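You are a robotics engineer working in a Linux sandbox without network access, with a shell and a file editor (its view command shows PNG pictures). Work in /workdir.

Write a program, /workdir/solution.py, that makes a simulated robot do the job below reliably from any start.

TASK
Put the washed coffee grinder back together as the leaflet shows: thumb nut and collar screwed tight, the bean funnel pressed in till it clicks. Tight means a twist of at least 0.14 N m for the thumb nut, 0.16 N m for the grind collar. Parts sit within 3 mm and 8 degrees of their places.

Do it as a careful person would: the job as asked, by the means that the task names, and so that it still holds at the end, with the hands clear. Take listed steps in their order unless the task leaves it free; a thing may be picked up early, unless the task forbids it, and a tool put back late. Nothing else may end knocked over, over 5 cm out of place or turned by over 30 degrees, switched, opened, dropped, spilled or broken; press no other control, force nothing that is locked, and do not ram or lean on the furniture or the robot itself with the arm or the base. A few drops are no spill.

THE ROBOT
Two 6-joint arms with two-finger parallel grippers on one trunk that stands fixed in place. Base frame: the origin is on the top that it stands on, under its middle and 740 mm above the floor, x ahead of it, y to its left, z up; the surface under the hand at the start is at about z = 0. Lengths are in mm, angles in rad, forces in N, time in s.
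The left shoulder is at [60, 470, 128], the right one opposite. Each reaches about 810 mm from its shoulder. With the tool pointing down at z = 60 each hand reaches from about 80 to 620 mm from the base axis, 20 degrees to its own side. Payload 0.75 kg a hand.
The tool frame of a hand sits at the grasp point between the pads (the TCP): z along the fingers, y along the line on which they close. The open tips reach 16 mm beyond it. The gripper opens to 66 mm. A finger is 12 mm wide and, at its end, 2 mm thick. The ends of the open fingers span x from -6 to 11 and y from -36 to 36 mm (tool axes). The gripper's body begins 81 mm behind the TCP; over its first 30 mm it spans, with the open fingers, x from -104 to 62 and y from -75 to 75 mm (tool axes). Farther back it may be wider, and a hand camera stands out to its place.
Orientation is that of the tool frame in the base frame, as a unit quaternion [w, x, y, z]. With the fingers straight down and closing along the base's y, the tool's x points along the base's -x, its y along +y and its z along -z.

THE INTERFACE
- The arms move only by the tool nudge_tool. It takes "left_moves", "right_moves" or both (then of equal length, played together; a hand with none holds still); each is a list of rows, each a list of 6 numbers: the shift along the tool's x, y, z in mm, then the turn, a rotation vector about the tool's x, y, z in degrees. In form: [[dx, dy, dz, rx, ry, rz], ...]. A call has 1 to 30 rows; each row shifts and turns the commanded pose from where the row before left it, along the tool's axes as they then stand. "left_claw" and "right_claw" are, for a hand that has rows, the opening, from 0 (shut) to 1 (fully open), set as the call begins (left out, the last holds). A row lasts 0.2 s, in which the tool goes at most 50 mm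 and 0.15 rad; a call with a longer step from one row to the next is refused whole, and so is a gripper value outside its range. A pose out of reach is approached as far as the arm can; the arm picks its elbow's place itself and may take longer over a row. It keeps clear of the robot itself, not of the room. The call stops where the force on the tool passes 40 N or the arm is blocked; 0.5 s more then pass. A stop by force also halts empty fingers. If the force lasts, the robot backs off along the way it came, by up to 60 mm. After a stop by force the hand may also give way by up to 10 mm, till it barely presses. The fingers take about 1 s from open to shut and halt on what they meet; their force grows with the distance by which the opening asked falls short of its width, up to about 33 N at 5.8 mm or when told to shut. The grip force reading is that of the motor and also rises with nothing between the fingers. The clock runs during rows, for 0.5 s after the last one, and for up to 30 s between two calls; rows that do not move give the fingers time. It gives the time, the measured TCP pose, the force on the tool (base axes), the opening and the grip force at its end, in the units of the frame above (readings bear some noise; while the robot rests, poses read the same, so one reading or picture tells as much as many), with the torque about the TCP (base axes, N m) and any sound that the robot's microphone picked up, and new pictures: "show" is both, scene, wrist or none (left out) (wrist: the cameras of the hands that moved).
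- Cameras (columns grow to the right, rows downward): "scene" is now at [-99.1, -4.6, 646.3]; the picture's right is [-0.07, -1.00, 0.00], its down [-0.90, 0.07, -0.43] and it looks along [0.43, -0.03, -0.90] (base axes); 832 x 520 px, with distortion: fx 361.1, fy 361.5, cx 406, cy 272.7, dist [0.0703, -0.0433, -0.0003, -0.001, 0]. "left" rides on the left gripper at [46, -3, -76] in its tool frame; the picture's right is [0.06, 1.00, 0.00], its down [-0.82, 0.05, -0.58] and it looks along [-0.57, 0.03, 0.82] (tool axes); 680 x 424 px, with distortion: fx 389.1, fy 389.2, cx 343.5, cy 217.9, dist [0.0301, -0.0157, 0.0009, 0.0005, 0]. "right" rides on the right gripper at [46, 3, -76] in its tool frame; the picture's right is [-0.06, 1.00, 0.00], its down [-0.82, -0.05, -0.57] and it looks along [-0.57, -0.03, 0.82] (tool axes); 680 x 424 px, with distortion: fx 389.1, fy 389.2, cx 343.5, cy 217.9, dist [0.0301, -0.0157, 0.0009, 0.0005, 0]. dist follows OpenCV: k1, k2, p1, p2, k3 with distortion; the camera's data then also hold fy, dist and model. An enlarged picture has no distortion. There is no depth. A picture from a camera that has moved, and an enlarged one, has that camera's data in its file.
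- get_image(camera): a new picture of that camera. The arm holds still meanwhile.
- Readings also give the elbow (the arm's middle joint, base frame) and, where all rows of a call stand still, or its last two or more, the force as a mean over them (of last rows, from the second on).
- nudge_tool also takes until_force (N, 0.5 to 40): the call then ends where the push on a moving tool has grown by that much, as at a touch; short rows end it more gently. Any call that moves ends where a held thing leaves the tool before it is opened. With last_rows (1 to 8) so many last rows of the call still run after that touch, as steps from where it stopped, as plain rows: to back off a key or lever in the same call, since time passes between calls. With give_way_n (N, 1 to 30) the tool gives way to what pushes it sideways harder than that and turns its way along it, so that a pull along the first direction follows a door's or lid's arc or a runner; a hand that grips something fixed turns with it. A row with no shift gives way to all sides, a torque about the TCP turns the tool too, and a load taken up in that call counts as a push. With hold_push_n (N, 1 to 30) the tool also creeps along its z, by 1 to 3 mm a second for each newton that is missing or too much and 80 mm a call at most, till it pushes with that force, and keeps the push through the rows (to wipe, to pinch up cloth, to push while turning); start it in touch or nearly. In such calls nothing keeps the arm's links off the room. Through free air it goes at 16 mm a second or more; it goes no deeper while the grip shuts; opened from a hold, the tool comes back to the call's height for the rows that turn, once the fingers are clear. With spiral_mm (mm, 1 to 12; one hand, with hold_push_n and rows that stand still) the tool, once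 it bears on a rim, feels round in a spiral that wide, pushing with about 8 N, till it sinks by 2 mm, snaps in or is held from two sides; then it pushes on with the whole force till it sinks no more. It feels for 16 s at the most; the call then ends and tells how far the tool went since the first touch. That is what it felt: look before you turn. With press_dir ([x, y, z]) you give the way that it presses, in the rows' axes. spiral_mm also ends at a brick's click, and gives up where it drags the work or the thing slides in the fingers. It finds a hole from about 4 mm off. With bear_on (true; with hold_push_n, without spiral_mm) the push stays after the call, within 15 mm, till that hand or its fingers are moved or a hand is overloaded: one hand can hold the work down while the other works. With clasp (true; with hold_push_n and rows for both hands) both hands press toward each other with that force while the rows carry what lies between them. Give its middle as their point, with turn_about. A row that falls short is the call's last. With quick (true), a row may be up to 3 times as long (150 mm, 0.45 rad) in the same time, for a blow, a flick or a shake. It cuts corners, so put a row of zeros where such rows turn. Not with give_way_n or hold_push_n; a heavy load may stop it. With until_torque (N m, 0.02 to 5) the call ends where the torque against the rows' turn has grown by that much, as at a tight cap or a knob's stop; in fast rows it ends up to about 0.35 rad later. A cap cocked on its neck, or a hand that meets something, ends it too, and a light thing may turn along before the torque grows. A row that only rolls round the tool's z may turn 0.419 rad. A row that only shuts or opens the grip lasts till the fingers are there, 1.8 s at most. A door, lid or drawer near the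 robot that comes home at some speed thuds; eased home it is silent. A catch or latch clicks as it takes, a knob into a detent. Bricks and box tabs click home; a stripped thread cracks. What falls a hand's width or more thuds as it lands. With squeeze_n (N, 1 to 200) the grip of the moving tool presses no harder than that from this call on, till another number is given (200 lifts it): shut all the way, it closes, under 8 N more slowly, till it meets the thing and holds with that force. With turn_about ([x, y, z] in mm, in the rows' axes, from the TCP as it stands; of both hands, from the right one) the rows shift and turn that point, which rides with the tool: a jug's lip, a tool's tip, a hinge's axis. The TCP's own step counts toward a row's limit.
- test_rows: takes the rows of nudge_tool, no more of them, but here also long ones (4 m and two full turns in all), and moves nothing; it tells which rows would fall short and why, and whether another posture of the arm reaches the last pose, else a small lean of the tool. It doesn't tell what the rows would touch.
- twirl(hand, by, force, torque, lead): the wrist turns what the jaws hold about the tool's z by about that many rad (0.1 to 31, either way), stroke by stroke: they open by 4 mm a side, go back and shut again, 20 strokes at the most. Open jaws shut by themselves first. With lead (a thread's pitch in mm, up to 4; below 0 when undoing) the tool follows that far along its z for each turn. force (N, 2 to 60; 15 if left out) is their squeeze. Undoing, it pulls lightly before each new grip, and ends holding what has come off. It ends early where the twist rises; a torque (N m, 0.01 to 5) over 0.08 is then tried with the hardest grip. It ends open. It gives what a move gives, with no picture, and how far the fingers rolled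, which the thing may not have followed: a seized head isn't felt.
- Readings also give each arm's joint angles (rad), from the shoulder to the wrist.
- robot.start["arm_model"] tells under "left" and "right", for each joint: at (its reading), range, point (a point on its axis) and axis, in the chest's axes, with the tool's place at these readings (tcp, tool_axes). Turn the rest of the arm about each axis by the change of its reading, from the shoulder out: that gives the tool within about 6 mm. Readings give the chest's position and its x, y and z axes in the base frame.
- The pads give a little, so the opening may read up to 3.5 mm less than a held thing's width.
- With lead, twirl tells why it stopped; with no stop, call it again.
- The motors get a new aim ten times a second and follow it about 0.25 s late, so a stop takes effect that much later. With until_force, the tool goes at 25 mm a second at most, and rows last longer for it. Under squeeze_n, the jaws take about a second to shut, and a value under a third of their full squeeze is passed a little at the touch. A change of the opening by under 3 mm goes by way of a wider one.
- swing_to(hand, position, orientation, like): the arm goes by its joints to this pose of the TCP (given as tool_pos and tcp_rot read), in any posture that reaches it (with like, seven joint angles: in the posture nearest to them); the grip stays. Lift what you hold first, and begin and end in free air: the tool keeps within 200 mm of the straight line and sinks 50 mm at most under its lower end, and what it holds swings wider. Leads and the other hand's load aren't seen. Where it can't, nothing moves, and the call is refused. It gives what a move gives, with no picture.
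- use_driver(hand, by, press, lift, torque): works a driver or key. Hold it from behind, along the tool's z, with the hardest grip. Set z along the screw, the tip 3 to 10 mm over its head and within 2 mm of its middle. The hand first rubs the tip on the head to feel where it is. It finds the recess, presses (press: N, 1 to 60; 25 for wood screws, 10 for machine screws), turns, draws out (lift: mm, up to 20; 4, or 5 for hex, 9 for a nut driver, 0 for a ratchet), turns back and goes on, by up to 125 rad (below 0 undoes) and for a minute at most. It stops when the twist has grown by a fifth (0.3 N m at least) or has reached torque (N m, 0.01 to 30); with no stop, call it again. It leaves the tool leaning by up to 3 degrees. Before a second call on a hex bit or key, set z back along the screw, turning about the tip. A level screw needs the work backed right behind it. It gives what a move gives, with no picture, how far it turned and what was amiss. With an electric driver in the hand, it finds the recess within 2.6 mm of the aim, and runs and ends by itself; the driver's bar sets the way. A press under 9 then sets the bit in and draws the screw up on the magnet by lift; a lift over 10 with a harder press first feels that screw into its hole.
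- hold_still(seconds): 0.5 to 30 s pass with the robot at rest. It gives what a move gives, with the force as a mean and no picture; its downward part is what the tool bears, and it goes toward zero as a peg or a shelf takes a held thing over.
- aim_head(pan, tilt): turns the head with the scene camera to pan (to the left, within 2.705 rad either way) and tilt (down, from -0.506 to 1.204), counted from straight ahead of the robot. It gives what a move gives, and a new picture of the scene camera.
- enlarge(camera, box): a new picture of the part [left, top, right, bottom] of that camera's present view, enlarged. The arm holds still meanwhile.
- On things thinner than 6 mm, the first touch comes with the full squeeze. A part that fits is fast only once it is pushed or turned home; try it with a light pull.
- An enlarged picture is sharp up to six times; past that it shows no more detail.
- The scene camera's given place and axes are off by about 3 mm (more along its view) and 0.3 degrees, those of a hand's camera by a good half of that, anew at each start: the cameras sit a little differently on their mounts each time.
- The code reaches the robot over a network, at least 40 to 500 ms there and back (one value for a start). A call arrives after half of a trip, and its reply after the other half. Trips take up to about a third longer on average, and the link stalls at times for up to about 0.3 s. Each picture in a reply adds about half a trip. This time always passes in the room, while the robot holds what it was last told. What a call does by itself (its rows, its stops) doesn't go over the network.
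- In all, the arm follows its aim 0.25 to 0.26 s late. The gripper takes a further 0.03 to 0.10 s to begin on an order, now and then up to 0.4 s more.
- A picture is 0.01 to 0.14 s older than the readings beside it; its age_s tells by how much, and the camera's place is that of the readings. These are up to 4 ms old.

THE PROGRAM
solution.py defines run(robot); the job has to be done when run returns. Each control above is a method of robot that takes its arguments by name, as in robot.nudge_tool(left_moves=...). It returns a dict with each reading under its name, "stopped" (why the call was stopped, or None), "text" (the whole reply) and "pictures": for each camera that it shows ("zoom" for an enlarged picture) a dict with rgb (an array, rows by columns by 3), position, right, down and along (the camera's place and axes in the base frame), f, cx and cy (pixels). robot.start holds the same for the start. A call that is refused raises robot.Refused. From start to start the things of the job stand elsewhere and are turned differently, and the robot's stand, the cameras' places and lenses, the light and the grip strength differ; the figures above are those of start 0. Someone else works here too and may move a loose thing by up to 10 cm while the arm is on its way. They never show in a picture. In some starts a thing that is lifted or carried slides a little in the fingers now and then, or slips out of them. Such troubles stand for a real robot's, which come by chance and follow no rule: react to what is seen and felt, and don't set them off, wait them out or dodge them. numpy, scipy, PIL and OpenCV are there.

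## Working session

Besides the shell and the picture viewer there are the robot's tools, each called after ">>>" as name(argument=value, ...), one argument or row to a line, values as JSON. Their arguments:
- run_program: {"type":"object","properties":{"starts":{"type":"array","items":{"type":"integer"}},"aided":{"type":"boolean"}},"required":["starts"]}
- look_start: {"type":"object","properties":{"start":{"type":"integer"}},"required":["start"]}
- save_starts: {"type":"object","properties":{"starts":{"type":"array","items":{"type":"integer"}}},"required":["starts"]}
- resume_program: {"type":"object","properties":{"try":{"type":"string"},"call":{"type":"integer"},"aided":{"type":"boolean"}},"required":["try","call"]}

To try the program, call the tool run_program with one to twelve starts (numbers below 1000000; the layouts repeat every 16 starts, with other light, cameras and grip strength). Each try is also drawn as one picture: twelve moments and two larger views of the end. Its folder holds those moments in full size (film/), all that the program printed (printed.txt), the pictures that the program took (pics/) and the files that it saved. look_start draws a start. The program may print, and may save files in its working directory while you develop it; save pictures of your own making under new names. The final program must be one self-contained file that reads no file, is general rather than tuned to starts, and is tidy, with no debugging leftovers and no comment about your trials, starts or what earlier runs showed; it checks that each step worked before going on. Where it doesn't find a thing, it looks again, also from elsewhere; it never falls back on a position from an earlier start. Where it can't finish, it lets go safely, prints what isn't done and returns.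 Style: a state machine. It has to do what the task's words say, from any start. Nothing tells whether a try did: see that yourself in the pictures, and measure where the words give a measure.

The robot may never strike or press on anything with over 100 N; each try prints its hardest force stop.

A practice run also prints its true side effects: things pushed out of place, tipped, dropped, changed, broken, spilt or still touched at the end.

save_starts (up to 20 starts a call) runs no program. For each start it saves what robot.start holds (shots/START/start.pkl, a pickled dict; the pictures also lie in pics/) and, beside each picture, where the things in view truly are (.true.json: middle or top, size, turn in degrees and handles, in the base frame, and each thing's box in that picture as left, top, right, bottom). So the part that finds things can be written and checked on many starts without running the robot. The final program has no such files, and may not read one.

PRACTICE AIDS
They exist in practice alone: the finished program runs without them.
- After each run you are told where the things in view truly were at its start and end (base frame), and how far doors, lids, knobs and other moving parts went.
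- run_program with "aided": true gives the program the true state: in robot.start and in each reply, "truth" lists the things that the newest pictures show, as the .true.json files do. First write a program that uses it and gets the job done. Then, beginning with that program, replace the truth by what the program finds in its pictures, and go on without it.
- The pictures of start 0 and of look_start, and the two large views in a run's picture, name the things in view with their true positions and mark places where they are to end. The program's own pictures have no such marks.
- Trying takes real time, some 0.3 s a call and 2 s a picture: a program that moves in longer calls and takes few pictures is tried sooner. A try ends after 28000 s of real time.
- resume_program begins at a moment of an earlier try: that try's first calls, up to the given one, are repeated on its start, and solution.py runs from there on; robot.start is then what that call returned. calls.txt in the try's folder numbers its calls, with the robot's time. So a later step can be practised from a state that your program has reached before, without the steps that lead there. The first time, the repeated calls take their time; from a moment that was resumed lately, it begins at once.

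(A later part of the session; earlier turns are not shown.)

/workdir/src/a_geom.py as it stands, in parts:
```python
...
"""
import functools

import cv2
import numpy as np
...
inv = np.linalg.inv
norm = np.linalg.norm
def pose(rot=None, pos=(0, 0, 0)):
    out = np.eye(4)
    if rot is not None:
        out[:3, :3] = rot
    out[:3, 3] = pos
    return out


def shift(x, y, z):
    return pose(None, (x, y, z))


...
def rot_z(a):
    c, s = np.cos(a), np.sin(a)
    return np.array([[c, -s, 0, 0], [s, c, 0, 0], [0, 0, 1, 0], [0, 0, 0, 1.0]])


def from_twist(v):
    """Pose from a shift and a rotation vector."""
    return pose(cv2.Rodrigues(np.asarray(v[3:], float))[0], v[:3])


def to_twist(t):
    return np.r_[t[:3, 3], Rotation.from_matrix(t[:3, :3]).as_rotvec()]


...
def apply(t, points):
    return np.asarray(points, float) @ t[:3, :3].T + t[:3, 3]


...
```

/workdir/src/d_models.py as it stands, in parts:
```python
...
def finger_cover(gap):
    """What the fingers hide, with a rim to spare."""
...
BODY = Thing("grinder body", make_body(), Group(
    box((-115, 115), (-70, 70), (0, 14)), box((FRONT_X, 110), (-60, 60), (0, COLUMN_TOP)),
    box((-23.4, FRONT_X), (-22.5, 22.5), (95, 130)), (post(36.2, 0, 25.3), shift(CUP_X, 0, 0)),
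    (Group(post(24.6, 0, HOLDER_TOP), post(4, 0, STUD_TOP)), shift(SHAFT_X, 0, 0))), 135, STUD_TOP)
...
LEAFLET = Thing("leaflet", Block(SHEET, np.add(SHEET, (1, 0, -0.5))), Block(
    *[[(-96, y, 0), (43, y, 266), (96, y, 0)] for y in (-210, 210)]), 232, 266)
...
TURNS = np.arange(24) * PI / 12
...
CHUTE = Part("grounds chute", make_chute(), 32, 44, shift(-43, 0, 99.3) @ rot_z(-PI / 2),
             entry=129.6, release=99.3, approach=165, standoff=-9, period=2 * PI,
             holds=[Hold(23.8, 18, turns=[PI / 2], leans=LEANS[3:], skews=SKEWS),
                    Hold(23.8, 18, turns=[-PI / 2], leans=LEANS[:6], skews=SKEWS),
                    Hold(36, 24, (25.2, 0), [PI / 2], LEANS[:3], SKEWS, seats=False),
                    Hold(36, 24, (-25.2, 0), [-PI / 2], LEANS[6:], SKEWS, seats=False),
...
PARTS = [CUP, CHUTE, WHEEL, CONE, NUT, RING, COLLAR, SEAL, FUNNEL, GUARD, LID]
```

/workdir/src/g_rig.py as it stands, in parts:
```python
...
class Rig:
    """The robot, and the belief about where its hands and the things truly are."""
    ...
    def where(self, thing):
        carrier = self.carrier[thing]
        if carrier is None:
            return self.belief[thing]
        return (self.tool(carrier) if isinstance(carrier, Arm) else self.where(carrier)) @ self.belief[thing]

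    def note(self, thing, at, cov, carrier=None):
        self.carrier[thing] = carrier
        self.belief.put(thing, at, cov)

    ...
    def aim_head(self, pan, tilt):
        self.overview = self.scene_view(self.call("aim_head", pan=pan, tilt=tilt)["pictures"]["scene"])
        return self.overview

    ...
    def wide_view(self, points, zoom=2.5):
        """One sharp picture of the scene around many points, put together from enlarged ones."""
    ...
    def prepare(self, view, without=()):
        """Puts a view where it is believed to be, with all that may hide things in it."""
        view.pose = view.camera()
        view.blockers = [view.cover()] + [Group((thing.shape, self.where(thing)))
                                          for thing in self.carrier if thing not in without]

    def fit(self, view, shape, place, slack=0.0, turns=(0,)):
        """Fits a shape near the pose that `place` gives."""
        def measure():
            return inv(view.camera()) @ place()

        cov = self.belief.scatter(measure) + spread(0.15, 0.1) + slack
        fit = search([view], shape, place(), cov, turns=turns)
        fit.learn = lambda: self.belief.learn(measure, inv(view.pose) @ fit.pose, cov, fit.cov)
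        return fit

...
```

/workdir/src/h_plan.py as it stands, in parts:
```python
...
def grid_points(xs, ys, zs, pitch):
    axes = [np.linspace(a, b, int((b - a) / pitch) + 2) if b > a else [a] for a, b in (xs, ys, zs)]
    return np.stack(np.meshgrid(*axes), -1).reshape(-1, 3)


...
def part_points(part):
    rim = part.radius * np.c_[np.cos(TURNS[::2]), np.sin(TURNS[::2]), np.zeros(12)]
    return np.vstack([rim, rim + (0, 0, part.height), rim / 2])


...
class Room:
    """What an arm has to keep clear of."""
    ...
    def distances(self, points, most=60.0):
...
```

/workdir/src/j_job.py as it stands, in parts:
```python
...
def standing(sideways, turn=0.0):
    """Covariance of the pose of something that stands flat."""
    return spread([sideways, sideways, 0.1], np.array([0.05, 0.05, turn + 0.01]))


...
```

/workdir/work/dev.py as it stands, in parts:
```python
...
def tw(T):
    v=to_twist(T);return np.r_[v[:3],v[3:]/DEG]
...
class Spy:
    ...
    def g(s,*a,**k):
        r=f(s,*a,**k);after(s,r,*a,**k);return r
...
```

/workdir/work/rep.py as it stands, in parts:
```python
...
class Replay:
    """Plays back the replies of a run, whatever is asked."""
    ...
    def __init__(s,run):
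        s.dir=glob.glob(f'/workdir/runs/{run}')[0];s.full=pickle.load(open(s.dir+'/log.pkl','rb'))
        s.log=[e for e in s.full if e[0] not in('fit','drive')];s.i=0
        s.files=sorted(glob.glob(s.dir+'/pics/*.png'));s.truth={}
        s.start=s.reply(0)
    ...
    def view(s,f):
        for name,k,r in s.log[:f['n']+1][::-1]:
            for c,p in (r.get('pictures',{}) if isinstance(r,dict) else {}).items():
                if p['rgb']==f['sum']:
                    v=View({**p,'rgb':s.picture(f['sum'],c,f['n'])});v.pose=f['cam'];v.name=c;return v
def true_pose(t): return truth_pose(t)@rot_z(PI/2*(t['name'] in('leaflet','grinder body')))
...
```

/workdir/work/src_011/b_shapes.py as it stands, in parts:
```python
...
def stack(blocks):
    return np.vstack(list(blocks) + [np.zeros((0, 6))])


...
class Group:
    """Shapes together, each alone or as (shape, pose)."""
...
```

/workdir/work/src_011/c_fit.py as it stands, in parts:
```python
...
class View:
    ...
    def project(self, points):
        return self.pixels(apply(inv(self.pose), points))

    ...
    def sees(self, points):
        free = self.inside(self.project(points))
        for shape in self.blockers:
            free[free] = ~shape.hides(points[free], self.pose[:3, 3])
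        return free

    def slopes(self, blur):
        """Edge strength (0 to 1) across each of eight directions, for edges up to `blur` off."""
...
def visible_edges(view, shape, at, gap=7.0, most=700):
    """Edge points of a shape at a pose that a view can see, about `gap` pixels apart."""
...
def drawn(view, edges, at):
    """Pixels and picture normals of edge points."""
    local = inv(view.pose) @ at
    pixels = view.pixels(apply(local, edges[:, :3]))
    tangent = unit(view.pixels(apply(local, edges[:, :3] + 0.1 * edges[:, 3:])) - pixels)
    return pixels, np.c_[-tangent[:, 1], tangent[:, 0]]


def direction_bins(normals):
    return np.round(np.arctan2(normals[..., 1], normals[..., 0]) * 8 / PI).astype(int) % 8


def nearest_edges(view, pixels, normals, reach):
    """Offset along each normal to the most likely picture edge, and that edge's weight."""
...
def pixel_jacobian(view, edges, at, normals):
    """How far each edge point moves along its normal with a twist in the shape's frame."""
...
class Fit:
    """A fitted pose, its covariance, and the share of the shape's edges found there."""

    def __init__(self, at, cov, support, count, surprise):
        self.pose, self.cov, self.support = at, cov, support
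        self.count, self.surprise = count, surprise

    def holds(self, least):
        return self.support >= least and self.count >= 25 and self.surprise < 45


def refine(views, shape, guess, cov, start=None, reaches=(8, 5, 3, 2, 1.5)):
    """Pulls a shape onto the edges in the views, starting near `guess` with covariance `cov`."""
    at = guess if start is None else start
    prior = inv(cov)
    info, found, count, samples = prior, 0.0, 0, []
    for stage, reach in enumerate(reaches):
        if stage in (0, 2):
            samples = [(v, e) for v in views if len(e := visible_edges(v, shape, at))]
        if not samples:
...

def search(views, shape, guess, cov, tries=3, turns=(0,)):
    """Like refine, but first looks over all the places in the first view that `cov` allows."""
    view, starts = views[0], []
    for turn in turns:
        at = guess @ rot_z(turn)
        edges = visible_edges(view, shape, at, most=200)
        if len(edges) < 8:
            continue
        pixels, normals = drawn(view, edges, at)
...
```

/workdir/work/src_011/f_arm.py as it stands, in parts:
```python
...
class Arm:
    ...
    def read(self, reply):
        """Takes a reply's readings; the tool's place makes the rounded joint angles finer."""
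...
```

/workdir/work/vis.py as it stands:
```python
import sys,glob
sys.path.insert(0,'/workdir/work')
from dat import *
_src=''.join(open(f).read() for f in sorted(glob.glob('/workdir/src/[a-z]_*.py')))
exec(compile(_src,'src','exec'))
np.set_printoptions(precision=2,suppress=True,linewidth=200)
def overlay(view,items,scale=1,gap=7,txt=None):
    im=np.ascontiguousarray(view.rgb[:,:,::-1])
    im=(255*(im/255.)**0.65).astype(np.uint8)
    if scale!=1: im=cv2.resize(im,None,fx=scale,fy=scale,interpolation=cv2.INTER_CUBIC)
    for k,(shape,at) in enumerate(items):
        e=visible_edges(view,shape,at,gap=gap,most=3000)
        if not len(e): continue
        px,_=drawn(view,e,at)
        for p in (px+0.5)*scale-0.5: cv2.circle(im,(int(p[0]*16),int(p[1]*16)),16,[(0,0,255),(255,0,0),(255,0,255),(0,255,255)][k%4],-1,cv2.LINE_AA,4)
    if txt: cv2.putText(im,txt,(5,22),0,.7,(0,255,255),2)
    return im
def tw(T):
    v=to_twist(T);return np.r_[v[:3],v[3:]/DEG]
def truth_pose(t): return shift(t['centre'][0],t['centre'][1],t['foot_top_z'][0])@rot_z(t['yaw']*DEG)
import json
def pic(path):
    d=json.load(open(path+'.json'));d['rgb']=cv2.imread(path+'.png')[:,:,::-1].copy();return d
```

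View /workdir/work/m1.png

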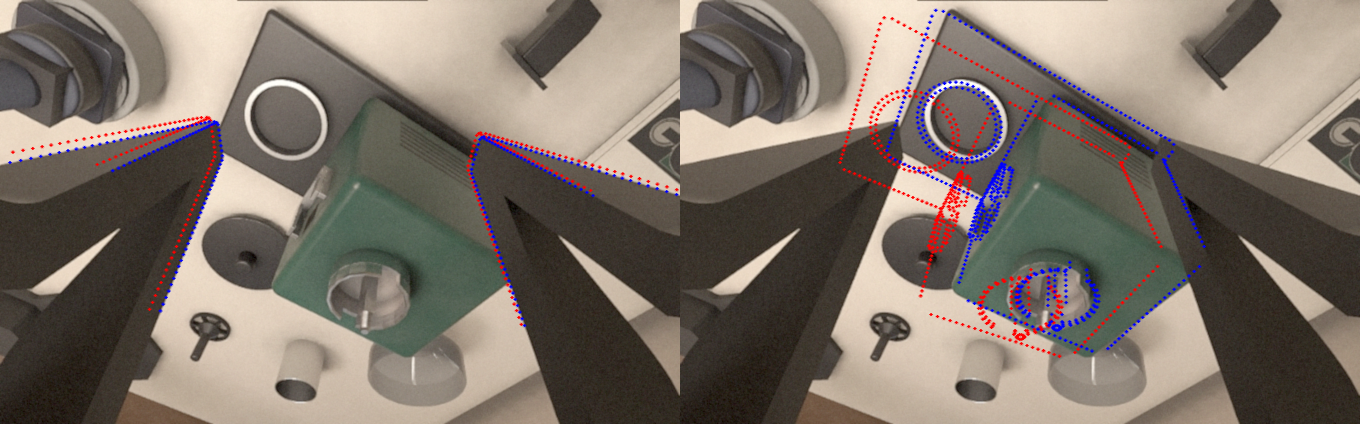

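```bash
cd /workdir && python - <<'E'
p='src/c_fit.py';s=open(p).read()
i=s.index('def search(')
s=s[:i]+'''def edge_scores(view, edges, at, moves, blur):
    """How well the picture bears out some edge points when they are moved by so many pixels."""
    pixels, normals = drawn(view, edges, at)
    spots = np.round(pixels).astype(np.int32) + np.round(moves[..., None, :]).astype(np.int32)
    x, y = spots[..., 0].clip(0, view.width - 1), spots[..., 1].clip(0, view.height - 1)
    found = view.slopes(blur)[direction_bins(normals), y, x]
    return np.where((x == spots[..., 0]) & (y == spots[..., 1]), found, 0.15).mean(-1)


def peaks(score, count):
    tops = np.argwhere(score >= cv2.dilate(score.astype(np.float32), np.ones((3, 3))) - 1e-6)
    return [tuple(top) for top in sorted(tops, key=lambda top: -score[tuple(top)])[:count]]


def proposals(view, shape, guess, cov):
    """Likely poses of a shape among all that `cov` allows around a guess: (score, pose)."""
    edges = visible_edges(view, shape, guess, most=200)
    if len(edges) < 8:
        return []
    root = np.linalg.cholesky(cov)
    flow = np.array([pixel_jacobian(view, edges, guess, np.tile(axis, (len(edges), 1))) @ root
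                     for axis in np.eye(2)])
    slide = flow.mean(1)
    scatter = slide @ slide.T + np.eye(2)
    reach = np.minimum(3 * np.sqrt(np.diag(scatter)), 260)
    pace = int(np.clip(reach.max() / 40, 1, 3)) * 2
    grid = np.stack(np.meshgrid(*[np.arange(-(r // pace), r // pace + 1) * pace for r in reach]), -1)
    unlikely = ((grid @ inv(scatter)) * grid).sum(-1)
    # The two strongest ways in which the outline changes without sliding are tried step by step.
    still = np.linalg.svd(slide)[2][2:]
    _, sizes, modes = np.linalg.svd(flow.reshape(-1, 6) @ still.T / np.sqrt(len(edges)), False)
    steps = [np.linspace(-2.5, 2.5, 2 * n + 1) if n else [0.0]
             for n in np.minimum(2.5 * sizes[:2] / (pace + 2), (5, 2)).astype(int)]
    found = []
    for amounts in itertools.product(*steps):
        change = amounts @ modes[:2] @ still
        score = edge_scores(view, edges, guess @ from_twist(root @ change), grid, pace + 1)
        score = score - 0.004 * (unlikely + change @ change)
        found += [(score[top], guess @ from_twist(root @ (change + slide.T @ inv(scatter) @ grid[top])))
                  for top in peaks(score, 3)]
    return found


def search(view, shape, guess, cov, turns=(0,)):
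    """Like refine, but first looks over all the poses that `cov` allows, at each of some turns."""
    starts = sorted(((score, guess @ rot_z(turn), start) for turn in turns
                     for score, start in proposals(view, shape, guess @ rot_z(turn), cov)),
                    key=lambda s: -s[0])[:4]
    fits = [refine(view, shape, at, cov, start) for score, at, start in starts if score > 0.7 * starts[0][0]]
    fits.append(refine(view, shape, guess, cov))
    best = max(fits, key=Fit.merit)
    if best.support < 0.5:
        again = refine(view, shape, best.guess, cov, best.pose, (20, 14, 8, 5, 3, 2, 1.5))
        best = max(best, again, key=Fit.merit)
    return best


'''
s=s.replace('''    def __init__(self, at, cov, support, count, surprise):
        self.pose, self.cov, self.support = at, cov, support
''','''    def __init__(self, guess, at, cov, support, count, surprise):
        self.guess, self.pose, self.cov, self.support = guess, at, cov, support
''').replace('''    def holds(self, least):''','''    def merit(self):
        return self.support * min(1.0, self.count / 40) - 0.002 * self.surprise

    def holds(self, least):''')
i=s.index('def refine(');j=s.index('def edge_scores')
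s=s[:i]+'''def refine(view, shape, guess, cov, start=None, reaches=(8, 5, 3, 2, 1.5)):
    """Pulls a shape onto the edges in a view, starting near `guess` with covariance `cov`."""
    at, prior = guess if start is None else start, inv(cov)
    for stage, reach in enumerate(reaches):
        if stage == 0 or reach == 3:
            edges = visible_edges(view, shape, at)
        if not len(edges):
            return Fit(guess, guess, cov, 0.0, 0, 0.0)
        pixels, normals = drawn(view, edges, at)
        offset, strength = nearest_edges(view, pixels, normals, reach)
        jac = pixel_jacobian(view, edges, at, normals)
        away, step = to_twist(inv(guess) @ at), np.zeros(6)
        for scale in reach * np.array([1.0, 0.6, 0.4, 0.3, 0.3]):
            weight = strength / (1 + ((offset - jac @ step) / scale) ** 2) ** 2
            weight = weight / (2.0 + 0.5 * reach ** 2)
            info = prior + jac.T @ (jac * weight[:, None])
            step = np.linalg.solve(info, jac.T @ (weight * offset) - prior @ away)
        at = at @ from_twist(step)
    support = np.mean(strength * np.exp(-((offset - jac @ step) / 1.3) ** 2))
    away = to_twist(inv(guess) @ at)
    return Fit(guess, at, inv(info), support, len(edges), float(away @ prior @ away))


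'''+s[j:]
open(p,'w').write(s)
p='src/a_geom.py';s=open(p).read()
s=s.replace('import functools\n','import functools\nimport itertools\n')
open(p,'w').write(s)
p='src/g_rig.py';s=open(p).read()
s=s.replace('search([view], shape','search(view, shape')
open(p,'w').write(s)
E
cat > work/t6.py <<'E'
from rep import *
import time
rng=np.random.default_rng(1)
for run in sys.argv[1:]:
    R=Replay(run)
    for f in R.fits():
        if f['name']=='grinder body' and f['cov'][0,0]>50:
            v=R.view(f);side=v.name;v.blockers=[Group((finger_cover(f['tools'][side][1]),f['tools'][side][0]))]
            t=time.time();g=search(v,BODY.shape,f['guess'],f['cov']);t=time.time()-t
            out=[]
            for k in range(6):
                e=np.linalg.cholesky(f['cov'])@rng.normal(size=6)*1.3
                h=search(v,BODY.shape,g.pose@from_twist(e),f['cov']);out.append('%.2f%s'%(h.support,'' if norm(tw(inv(g.pose)@h.pose))<2 else '!'))
            print(run,side,'%.2f %.2f s%.0f %.1fs'%(f['support'],g.support,g.surprise,t),*out)
E
python work/t6.py 012_start{19,16,17,29} > work/o1 & python work/t6.py 011_start{2,4,5,7} > work/o2; wait; cat work/o1 work/o2
```

```text
012_start19 left 0.32 0.66 s12 0.7s 0.70 0.70 0.71 0.71 0.18! 0.71
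012_start16 left 0.63 0.63 s3 0.6s 0.64 0.63 0.63 0.64 0.64 0.62
012_start16 right 0.77 0.77 s3 0.5s 0.77 0.77 0.77 0.76 0.78 0.77
012_start17 left 0.76 0.76 s3 0.6s 0.77 0.76 0.54! 0.77 0.77 0.76
012_start17 right 0.56 0.64 s6 0.5s 0.65 0.65 0.64 0.64 0.65 0.61
012_start29 left 0.66 0.66 s2 0.5s 0.66 0.67 0.66 0.66 0.67 0.66
012_start29 right 0.73 0.73 s2 0.6s 0.73 0.73 0.73 0.73 0.71 0.73
011_start2 left 0.78 0.78 s3 0.8s 0.78 0.78 0.78 0.78 0.42! 0.77
011_start2 right 0.74 0.74 s0 0.5s 0.75 0.74 0.74 0.75 0.74 0.74
011_start4 left 0.81 0.81 s3 0.5s 0.81 0.81 0.81 0.81 0.81 0.81
011_start4 right 0.82 0.82 s8 0.6s 0.83 0.83 0.61! 0.82 0.82 0.82
011_start5 left 0.68 0.68 s0 0.6s 0.68 0.69 0.68 0.67 0.68 0.68
011_start5 right 0.71 0.71 s3 0.5s 0.71 0.72 0.71 0.68 0.68 0.71
011_start7 left 0.72 0.72 s2 0.5s 0.73 0.73 0.70 0.73 0.71 0.72
011_start7 right 0.77 0.77 s4 0.5s 0.78 0.78 0.77 0.75 0.77 0.78
```

```bash
cd /workdir && cat > work/t7.py <<'E'
from rep import *
TABLE=grid_points((-20,680),(-600,600),(0,60),100)
def survey_views(run,zoom=2.5):
    R=Replay(run);rig=Rig(R)
    rig.aim_head(0,.97);w=rig.wide_view(TABLE,zoom);return R,rig,w
if __name__=='__main__':
    R,rig,w=survey_views(sys.argv[1]);cv2.imwrite('work/m1.png',w.rgb[:,:,::-1]);print(w.rgb.shape)
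E
python work/t7.py 012_start31
```

```text
(793, 2026, 3)
```

View /workdir/work/m1.png

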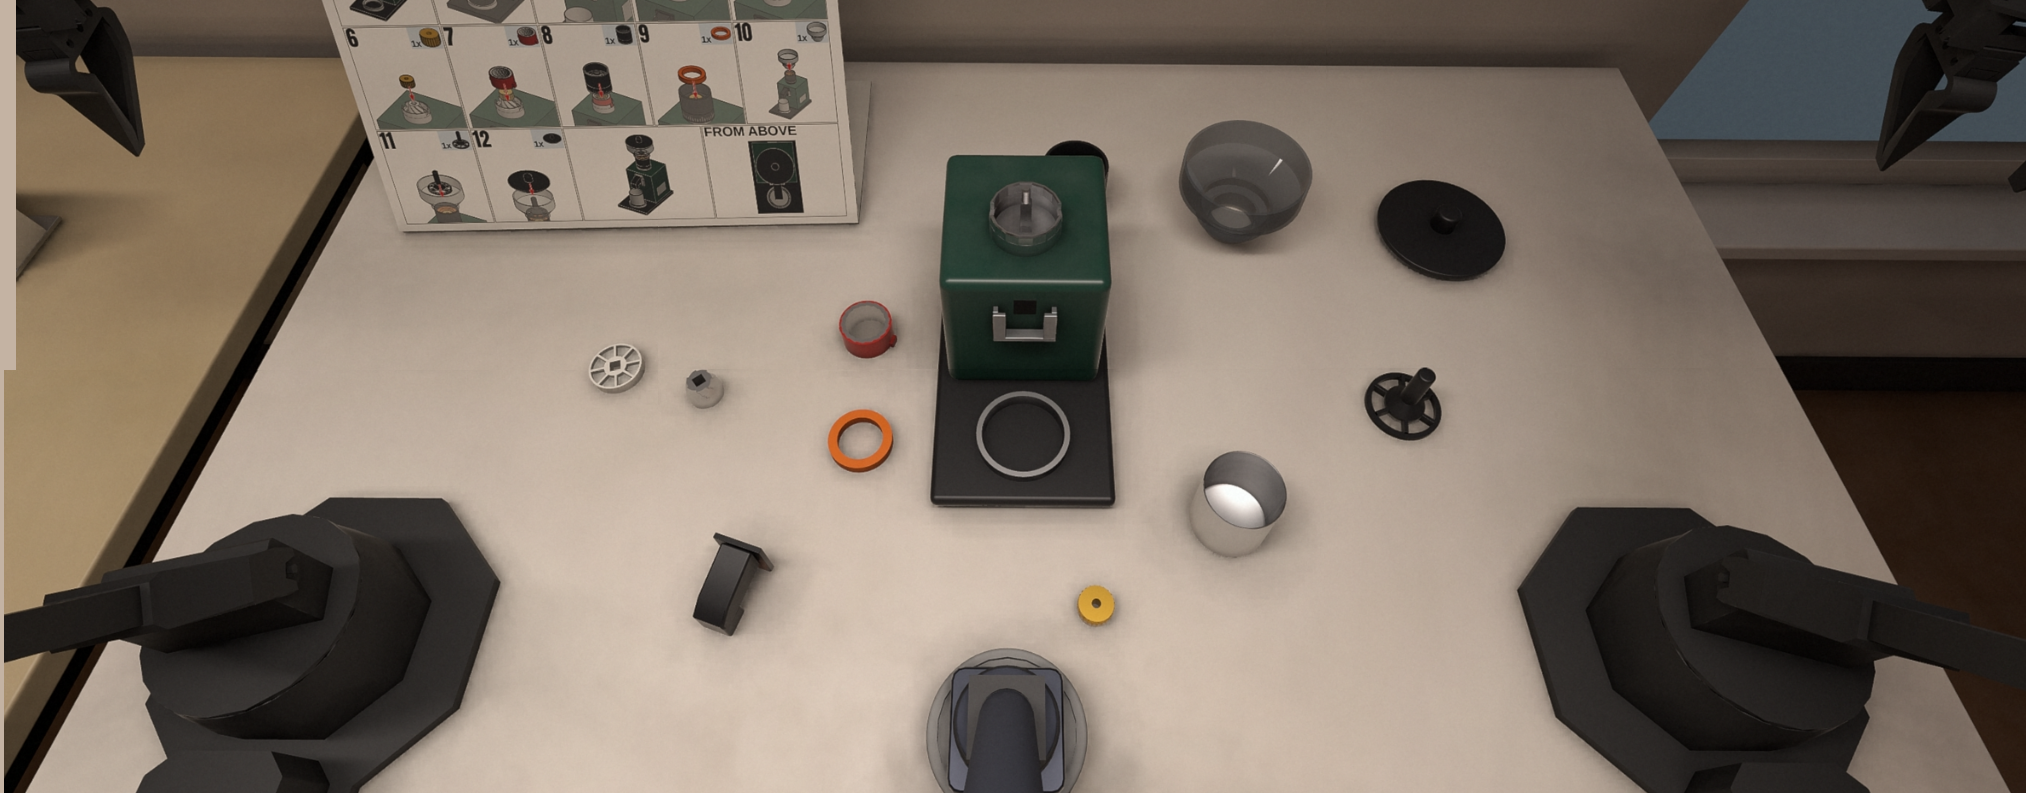

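```bash
cd /workdir && python - <<'E'
p='src/c_fit.py';s=open(p).read()
s=s.replace('''    if best.support < 0.5:
        again = refine(view, shape, best.guess, cov, best.pose, (20, 14, 8, 5, 3, 2, 1.5))
        best = max(best, again, key=Fit.merit)
    return best
''','''    return max(best, refine(view, shape, best.guess, cov, best.pose, (20, 14, 8, 5, 3, 2, 1.5)), key=Fit.merit)
''')
open(p,'w').write(s)
E
cat > work/t8.py <<'E'
from t7 import *
import time
def colour(view,part,at):
    px=view.project(apply(at,part_points(part)*[.9,.9,1])).astype(np.int32)
    mid=px.mean(0);far=(mid+(px-mid)*1.8).astype(np.int32)
    lo=np.maximum(far.min(0),0);hi=far.max(0)+1
    patch=view.rgb[lo[1]:hi[1],lo[0]:hi[0]].astype(float)+4
    m=np.zeros(patch.shape[:2],np.uint8);cv2.fillConvexPoly(m,cv2.convexHull(px-lo),1)
    if not m.any() or m.all(): return np.zeros(3)
    table=np.percentile(patch[m==0],70,axis=0)
    c=np.log(patch[m==1]/table)
    return np.array([np.percentile(c.mean(1),35),np.percentile(c[:,0]-c[:,1],70),np.percentile(c[:,1]-c[:,2],70)])
for run in sys.argv[1:]:
    R,rig,w=survey_views(run);t=time.time()
    T={**{n:None for n in ()},**R.truth}
    for th in (BODY,LEAFLET):
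        if th.name in T: rig.note(th,true_pose(T[th.name]),standing(2,2))
    rig.prepare(w)
    g=grid_points((0,660),(-580,580),(10,10),9.9);g=g[w.sees(g)]
    g=g[Room(rig,rig.arms[0]).distances(g)>12]
    busy=cv2.blur(w.slopes(3).max(0),(25,25));px=w.project(g).astype(int)
    g=g[busy[px[:,1],px[:,0]]>0.3]
    cells=np.unique(np.round(g[:,:2]/55),axis=0)*55
    w.blockers=[];print(run,len(g),'cells',len(cells),'%.1fs'%(time.time()-t))
    for p in PARTS:
        t=time.time();cov=standing(12,4 if p is CHUTE else 0)
        props=sorted((x for c in cells for turn in (TURNS if p is CHUTE else [0]) for x in proposals(w,p.shape,shift(*c,0)@rot_z(turn),cov)),key=lambda x:-x[0])
        keep=[]
        for sc,at in props:
            if sum(norm(at[:2,3]-k[1][:2,3])<12 for k in keep)<(3 if p is CHUTE else 1): keep.append((sc,at))
            if len(keep)>5: break
        out=[]
        for sc,at in keep:
            f=refine(w,p.shape,at,standing(3,6 if p is CHUTE else 0),reaches=(5,3,2,1.5))
            near=min(T,key=lambda n:norm(f.pose[:2,3]-T[n]['centre'][:2]));d=norm(f.pose[:2,3]-T[near]['centre'][:2])
            out.append((f.support,'%.2f/%.2f %s%d%s'%(f.support,sc,'*' if near==p.name else near.split()[0][:4]+near.split()[-1][:2],d,colour(w,p,f.pose).round(1) if near==p.name and d<15 else '')))
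        print('  %-14s'%p.name,' | '.join(o[1] for o in sorted(out)[::-1][:4]),'%.1fs'%(time.time()-t))
E
python work/t8.py 012_start{31,20} > work/o1 & python work/t8.py 012_start{24,22} > work/o2; wait; cat work/o1 work/o2
```

```text
012_start31 853 cells 81 0.6s
  dosing cup     0.75/0.85 *4[-0.4 -0.  -0. ] | 0.40/0.44 grinco3 | 0.39/0.61 finggu44 | 0.35/0.63 grinbo75 0.6s
  grounds chute  0.79/0.73 *6[-1.1  0.   0. ] | 0.79/0.76 *6[-1.1  0.   0. ] | 0.59/0.66 *8[-1.1  0.   0. ] | 0.32/0.64 ringbu105 24.7s
  sweeper wheel  0.76/0.71 *8[-0.3 -0.  -0. ] | 0.34/0.46 ringbu2 | 0.33/0.59 ringbu13 | 0.30/0.46 finggu12 0.6s
  cone burr      0.77/0.58 *7[-0.4  0.   0. ] | 0.58/0.52 sweewh11 | 0.51/0.50 sweewh10 | 0.39/0.51 finggu15 0.3s
  thumb nut      0.87/0.83 *5[-0.4  0.2  0.9] | 0.59/0.45 sweewh11 | 0.52/0.46 sweewh12 | 0.45/0.45 finggu21 0.3s
  ring burr      0.68/0.77 *7[-0.7  0.5  0. ] | 0.41/0.48 sweewh1 | 0.34/0.75 silise3 | 0.34/0.49 finggu12 0.5s
  grind collar   0.49/0.75 dosicu4 | 0.31/0.59 grinbo75 | 0.30/0.44 dosicu25 | 0.28/0.56 finggu38 0.6s
  silicone seal  0.96/0.93 *6[-0.6  0.6  0.8] | 0.40/0.58 finggu6 | 0.38/0.56 sweewh6 | 0.37/0.74 ringbu14 0.4s
  bean funnel    0.55/0.65 *3[-0.7 -0.  -0. ] | 0.18/0.31 dosicu19 | 0.17/0.32 funnli68 | 0.16/0.38 silise1 0.9s
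  finger guard   0.65/0.72 *3[-1.5  0.   0. ] | 0.38/0.70 silise8 | 0.28/0.43 leafle48 | 0.28/0.47 dosicu27 0.6s
  funnel lid     0.70/0.86 *2[-1.7  0.  -0.1] | 0.56/0.62 beanfu41 | 0.29/0.58 beanfu67 | 0.26/0.38 grinco33 0.5s
012_start20 1016 cells 104 0.5s
  dosing cup     0.71/0.79 *1[-0.7 -0.  -0. ] | 0.58/0.87 grinco7 | 0.39/0.50 beanfu22 | 0.39/0.61 finggu41 0.8s
  grounds chute  0.79/0.69 *2[-1.4  0.   0. ] | 0.78/0.65 *2[-1.4  0.   0. ] | 0.36/0.67 beanfu86 | 0.34/0.65 beanfu85 39.9s
  sweeper wheel  0.84/0.68 *3[-0.4  0.   0. ] | 0.39/0.54 ringbu8 | 0.39/0.44 *124 | 0.34/0.45 finggu9 0.9s
  cone burr      0.77/0.60 *2[-0.3  0.   0. ] | 0.52/0.53 grouch118 | 0.47/0.52 sweewh10 | 0.38/0.63 thumnu2 0.4s
  thumb nut      0.89/0.83 *2[-0.7  0.2  0.9] | 0.68/0.49 leafle180 | 0.56/0.55 sweewh123 | 0.52/0.52 conebu2 0.4s
  ring burr      0.74/0.79 *1[-0.6  0.4  0. ] | 0.43/0.50 finggu12 | 0.41/0.49 finggu13 | 0.34/0.57 beanfu1 0.7s
  grind collar   0.85/0.81 *2[-1.8  0.   0. ] | 0.47/0.66 dosicu5 | 0.40/0.56 beanfu17 | 0.33/0.56 finggu35 1.0s
  silicone seal  0.98/0.92 *2[-0.7  0.6  0.9] | 0.42/0.57 finggu4 | 0.42/0.58 sweewh4 | 0.37/0.73 ringbu4 0.7s
  bean funnel    0.56/0.71 *0[-0.7 -0.  -0. ] | 0.30/0.33 sweewh81 | 0.27/0.34 sweewh99 | 0.19/0.40 *21 1.4s
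  finger guard   0.74/0.71 *1[-1.5  0.   0. ] | 0.36/0.46 grinco41 | 0.32/0.52 ringbu7 | 0.31/0.56 dosicu55 1.1s
  funnel lid     0.63/0.86 *2[-1.6  0.  -0. ] | 0.55/0.68 beanfu28 | 0.38/0.58 beanfu49 | 0.25/0.39 grouch137 1.0s
012_start24 978 cells 98 0.6s
  dosing cup     0.66/0.67 *5[-0.9 -0.   0.1] | 0.61/0.80 grinco3 | 0.40/0.54 finggu36 | 0.39/0.53 grinco24 0.6s
  grounds chute  0.79/0.65 *4[-1.4  0.   0. ] | 0.79/0.64 *4[-1.4  0.   0. ] | 0.79/0.64 *4[-1.4  0.   0. ] | 0.64/0.61 *39 27.5s
  sweeper wheel  0.87/0.68 *4[-0.4  0.   0. ] | 0.40/0.49 ringbu12 | 0.37/0.44 finggu11 | 0.35/0.43 finggu5 0.7s
  cone burr      0.86/0.68 *3[-0.3 -0.   0. ] | 0.55/0.48 sweewh10 | 0.46/0.46 finggu12 | 0.43/0.48 finggu20 0.3s
  thumb nut      0.86/0.81 *3[-0.7  0.2  0.9] | 0.58/0.42 sweewh4 | 0.48/0.50 conebu2 | 0.48/0.43 finggu22 0.3s
  ring burr      0.74/0.77 *3[-0.6  0.5  0. ] | 0.47/0.49 finggu12 | 0.45/0.48 finggu9 | 0.45/0.45 grinco7 0.5s
  grind collar   0.81/0.74 *3[-1.7  0.   0. ] | 0.54/0.59 dosicu10 | 0.34/0.51 finggu31 | 0.32/0.48 *19 0.7s
  silicone seal  0.99/0.88 *4[-0.7  0.6  1. ] | 0.57/0.56 finggu4 | 0.46/0.54 sweewh3 | 0.37/0.68 ringbu12 0.5s
  bean funnel    0.57/0.59 *4[-0.7  0.  -0. ] | 0.27/0.37 dosicu50 | 0.24/0.32 grouch10 | 0.23/0.38 grinco30 1.0s
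  finger guard   0.78/0.71 *3[-1.5  0.   0. ] | 0.36/0.54 dosicu72 | 0.36/0.60 silise7 | 0.34/0.46 grinco35 0.8s
  funnel lid     0.71/0.79 *5[-1.6  0.  -0. ] | 0.55/0.53 beanfu41 | 0.36/0.53 beanfu69 | 0.33/0.47 silise462 0.7s
012_start22 1444 cells 120 0.5s
  dosing cup     0.70/0.85 *2[-0.5  0.   0. ] | 0.60/0.84 grinco2 | 0.43/0.57 finggu58 | 0.36/0.51 grinco30 0.9s
  grounds chute  0.82/0.74 *2[-0.8  0.   0. ] | 0.82/0.80 *2[-0.8  0.   0. ] | 0.82/0.78 *2[-0.8  0.   0. ] | 0.41/0.71 grinco185 37.7s
  sweeper wheel  0.85/0.74 *2[-0.2 -0.   0. ] | 0.42/0.57 ringbu17 | 0.40/0.50 finggu4 | 0.30/0.63 silise7 0.9s
  cone burr      0.83/0.62 *3[-0.5  0.   0. ] | 0.61/0.51 *123 | 0.42/0.52 grinco149 | 0.39/0.51 finggu14 0.4s
  thumb nut      0.84/0.78 *3[-0.8  0.2  0.9] | 0.59/0.51 grinco156 | 0.46/0.50 finggu15 | 0.45/0.50 ringbu144 0.5s
  ring burr      0.54/0.72 *3[-0.9  0.8  0.1] | 0.47/0.60 grinco191 | 0.43/0.50 sweewh3 | 0.33/0.69 silise4 0.8s
  grind collar   0.77/0.79 *3[-1.9  0.   0. ] | 0.52/0.73 dosicu6 | 0.39/0.46 beanfu16 | 0.29/0.52 finggu49 1.0s
  silicone seal  0.98/0.92 *3[-0.7  0.6  1. ] | 0.54/0.61 sweewh6 | 0.35/0.70 ringbu12 | 0.34/0.58 grinco38 0.6s
  bean funnel    0.61/0.69 *4[-0.7 -0.  -0. ] | 0.25/0.38 grinco10 | 0.24/0.38 grinco34 | 0.20/0.37 *21 1.4s
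  finger guard   0.65/0.70 *5[-1.5  0.   0. ] | 0.36/0.67 silise5 | 0.30/0.45 grinco165 | 0.29/0.49 grinco45 1.0s
  funnel lid     0.68/0.86 *4[-1.6 -0.  -0.1] | 0.55/0.65 beanfu39 | 0.34/0.64 beanfu63 | 0.32/0.48 conebu125 0.9s
```

```bash
cd /workdir; ls; cat build.sh; wc -l src/*.py work/*.py
```

```text
__pycache__
build.sh
pics
runs
shots
solution.py
src
start0
work
#!/bin/bash
cd /workdir; cat src/[a-z]_*.py > solution.py
for f in "$@"; do cat work/$f.py >> solution.py; done
python -m py_compile solution.py
    93 src/a_geom.py
   186 src/b_shapes.py
   222 src/c_fit.py
   191 src/d_models.py
    68 src/e_belief.py
   104 src/f_arm.py
   227 src/g_rig.py
   242 src/h_plan.py
   280 src/j_job.py
    18 work/an3.py
    12 work/an4.py
    18 work/an5.py
    31 work/an6.py
    56 work/ba.py
    87 work/base.py
    12 work/chk1.py
    14 work/chk2.py
    12 work/dat.py
   103 work/dev.py
    37 work/e1.py
    56 work/e2.py
    34 work/e3.py
    20 work/fitbody.py
    10 work/fitbody2.py
    36 work/fitbody3.py
    48 work/fitbody4.py
    36 work/fitfinger.py
    10 work/fitfinger2.py
    46 work/fitfinger3.py
    46 work/fitparts.py
     4 work/lay.py
    12 work/mont.py
    20 work/plan1.py
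    12 work/plan2.py
    19 work/plot.py
    36 work/rep.py
     6 work/t1.py
    25 work/t2.py
    14 work/t3.py
    10 work/t4.py
     8 work/t5.py
    14 work/t6.py
     7 work/t7.py
    37 work/t8.py
    23 work/vis.py
    59 work/x1.py
    29 work/x2.py
    16 work/x3.py
    63 work/x4.py
    47 work/x5.py
    16 work/x6.py
  2832 total
```

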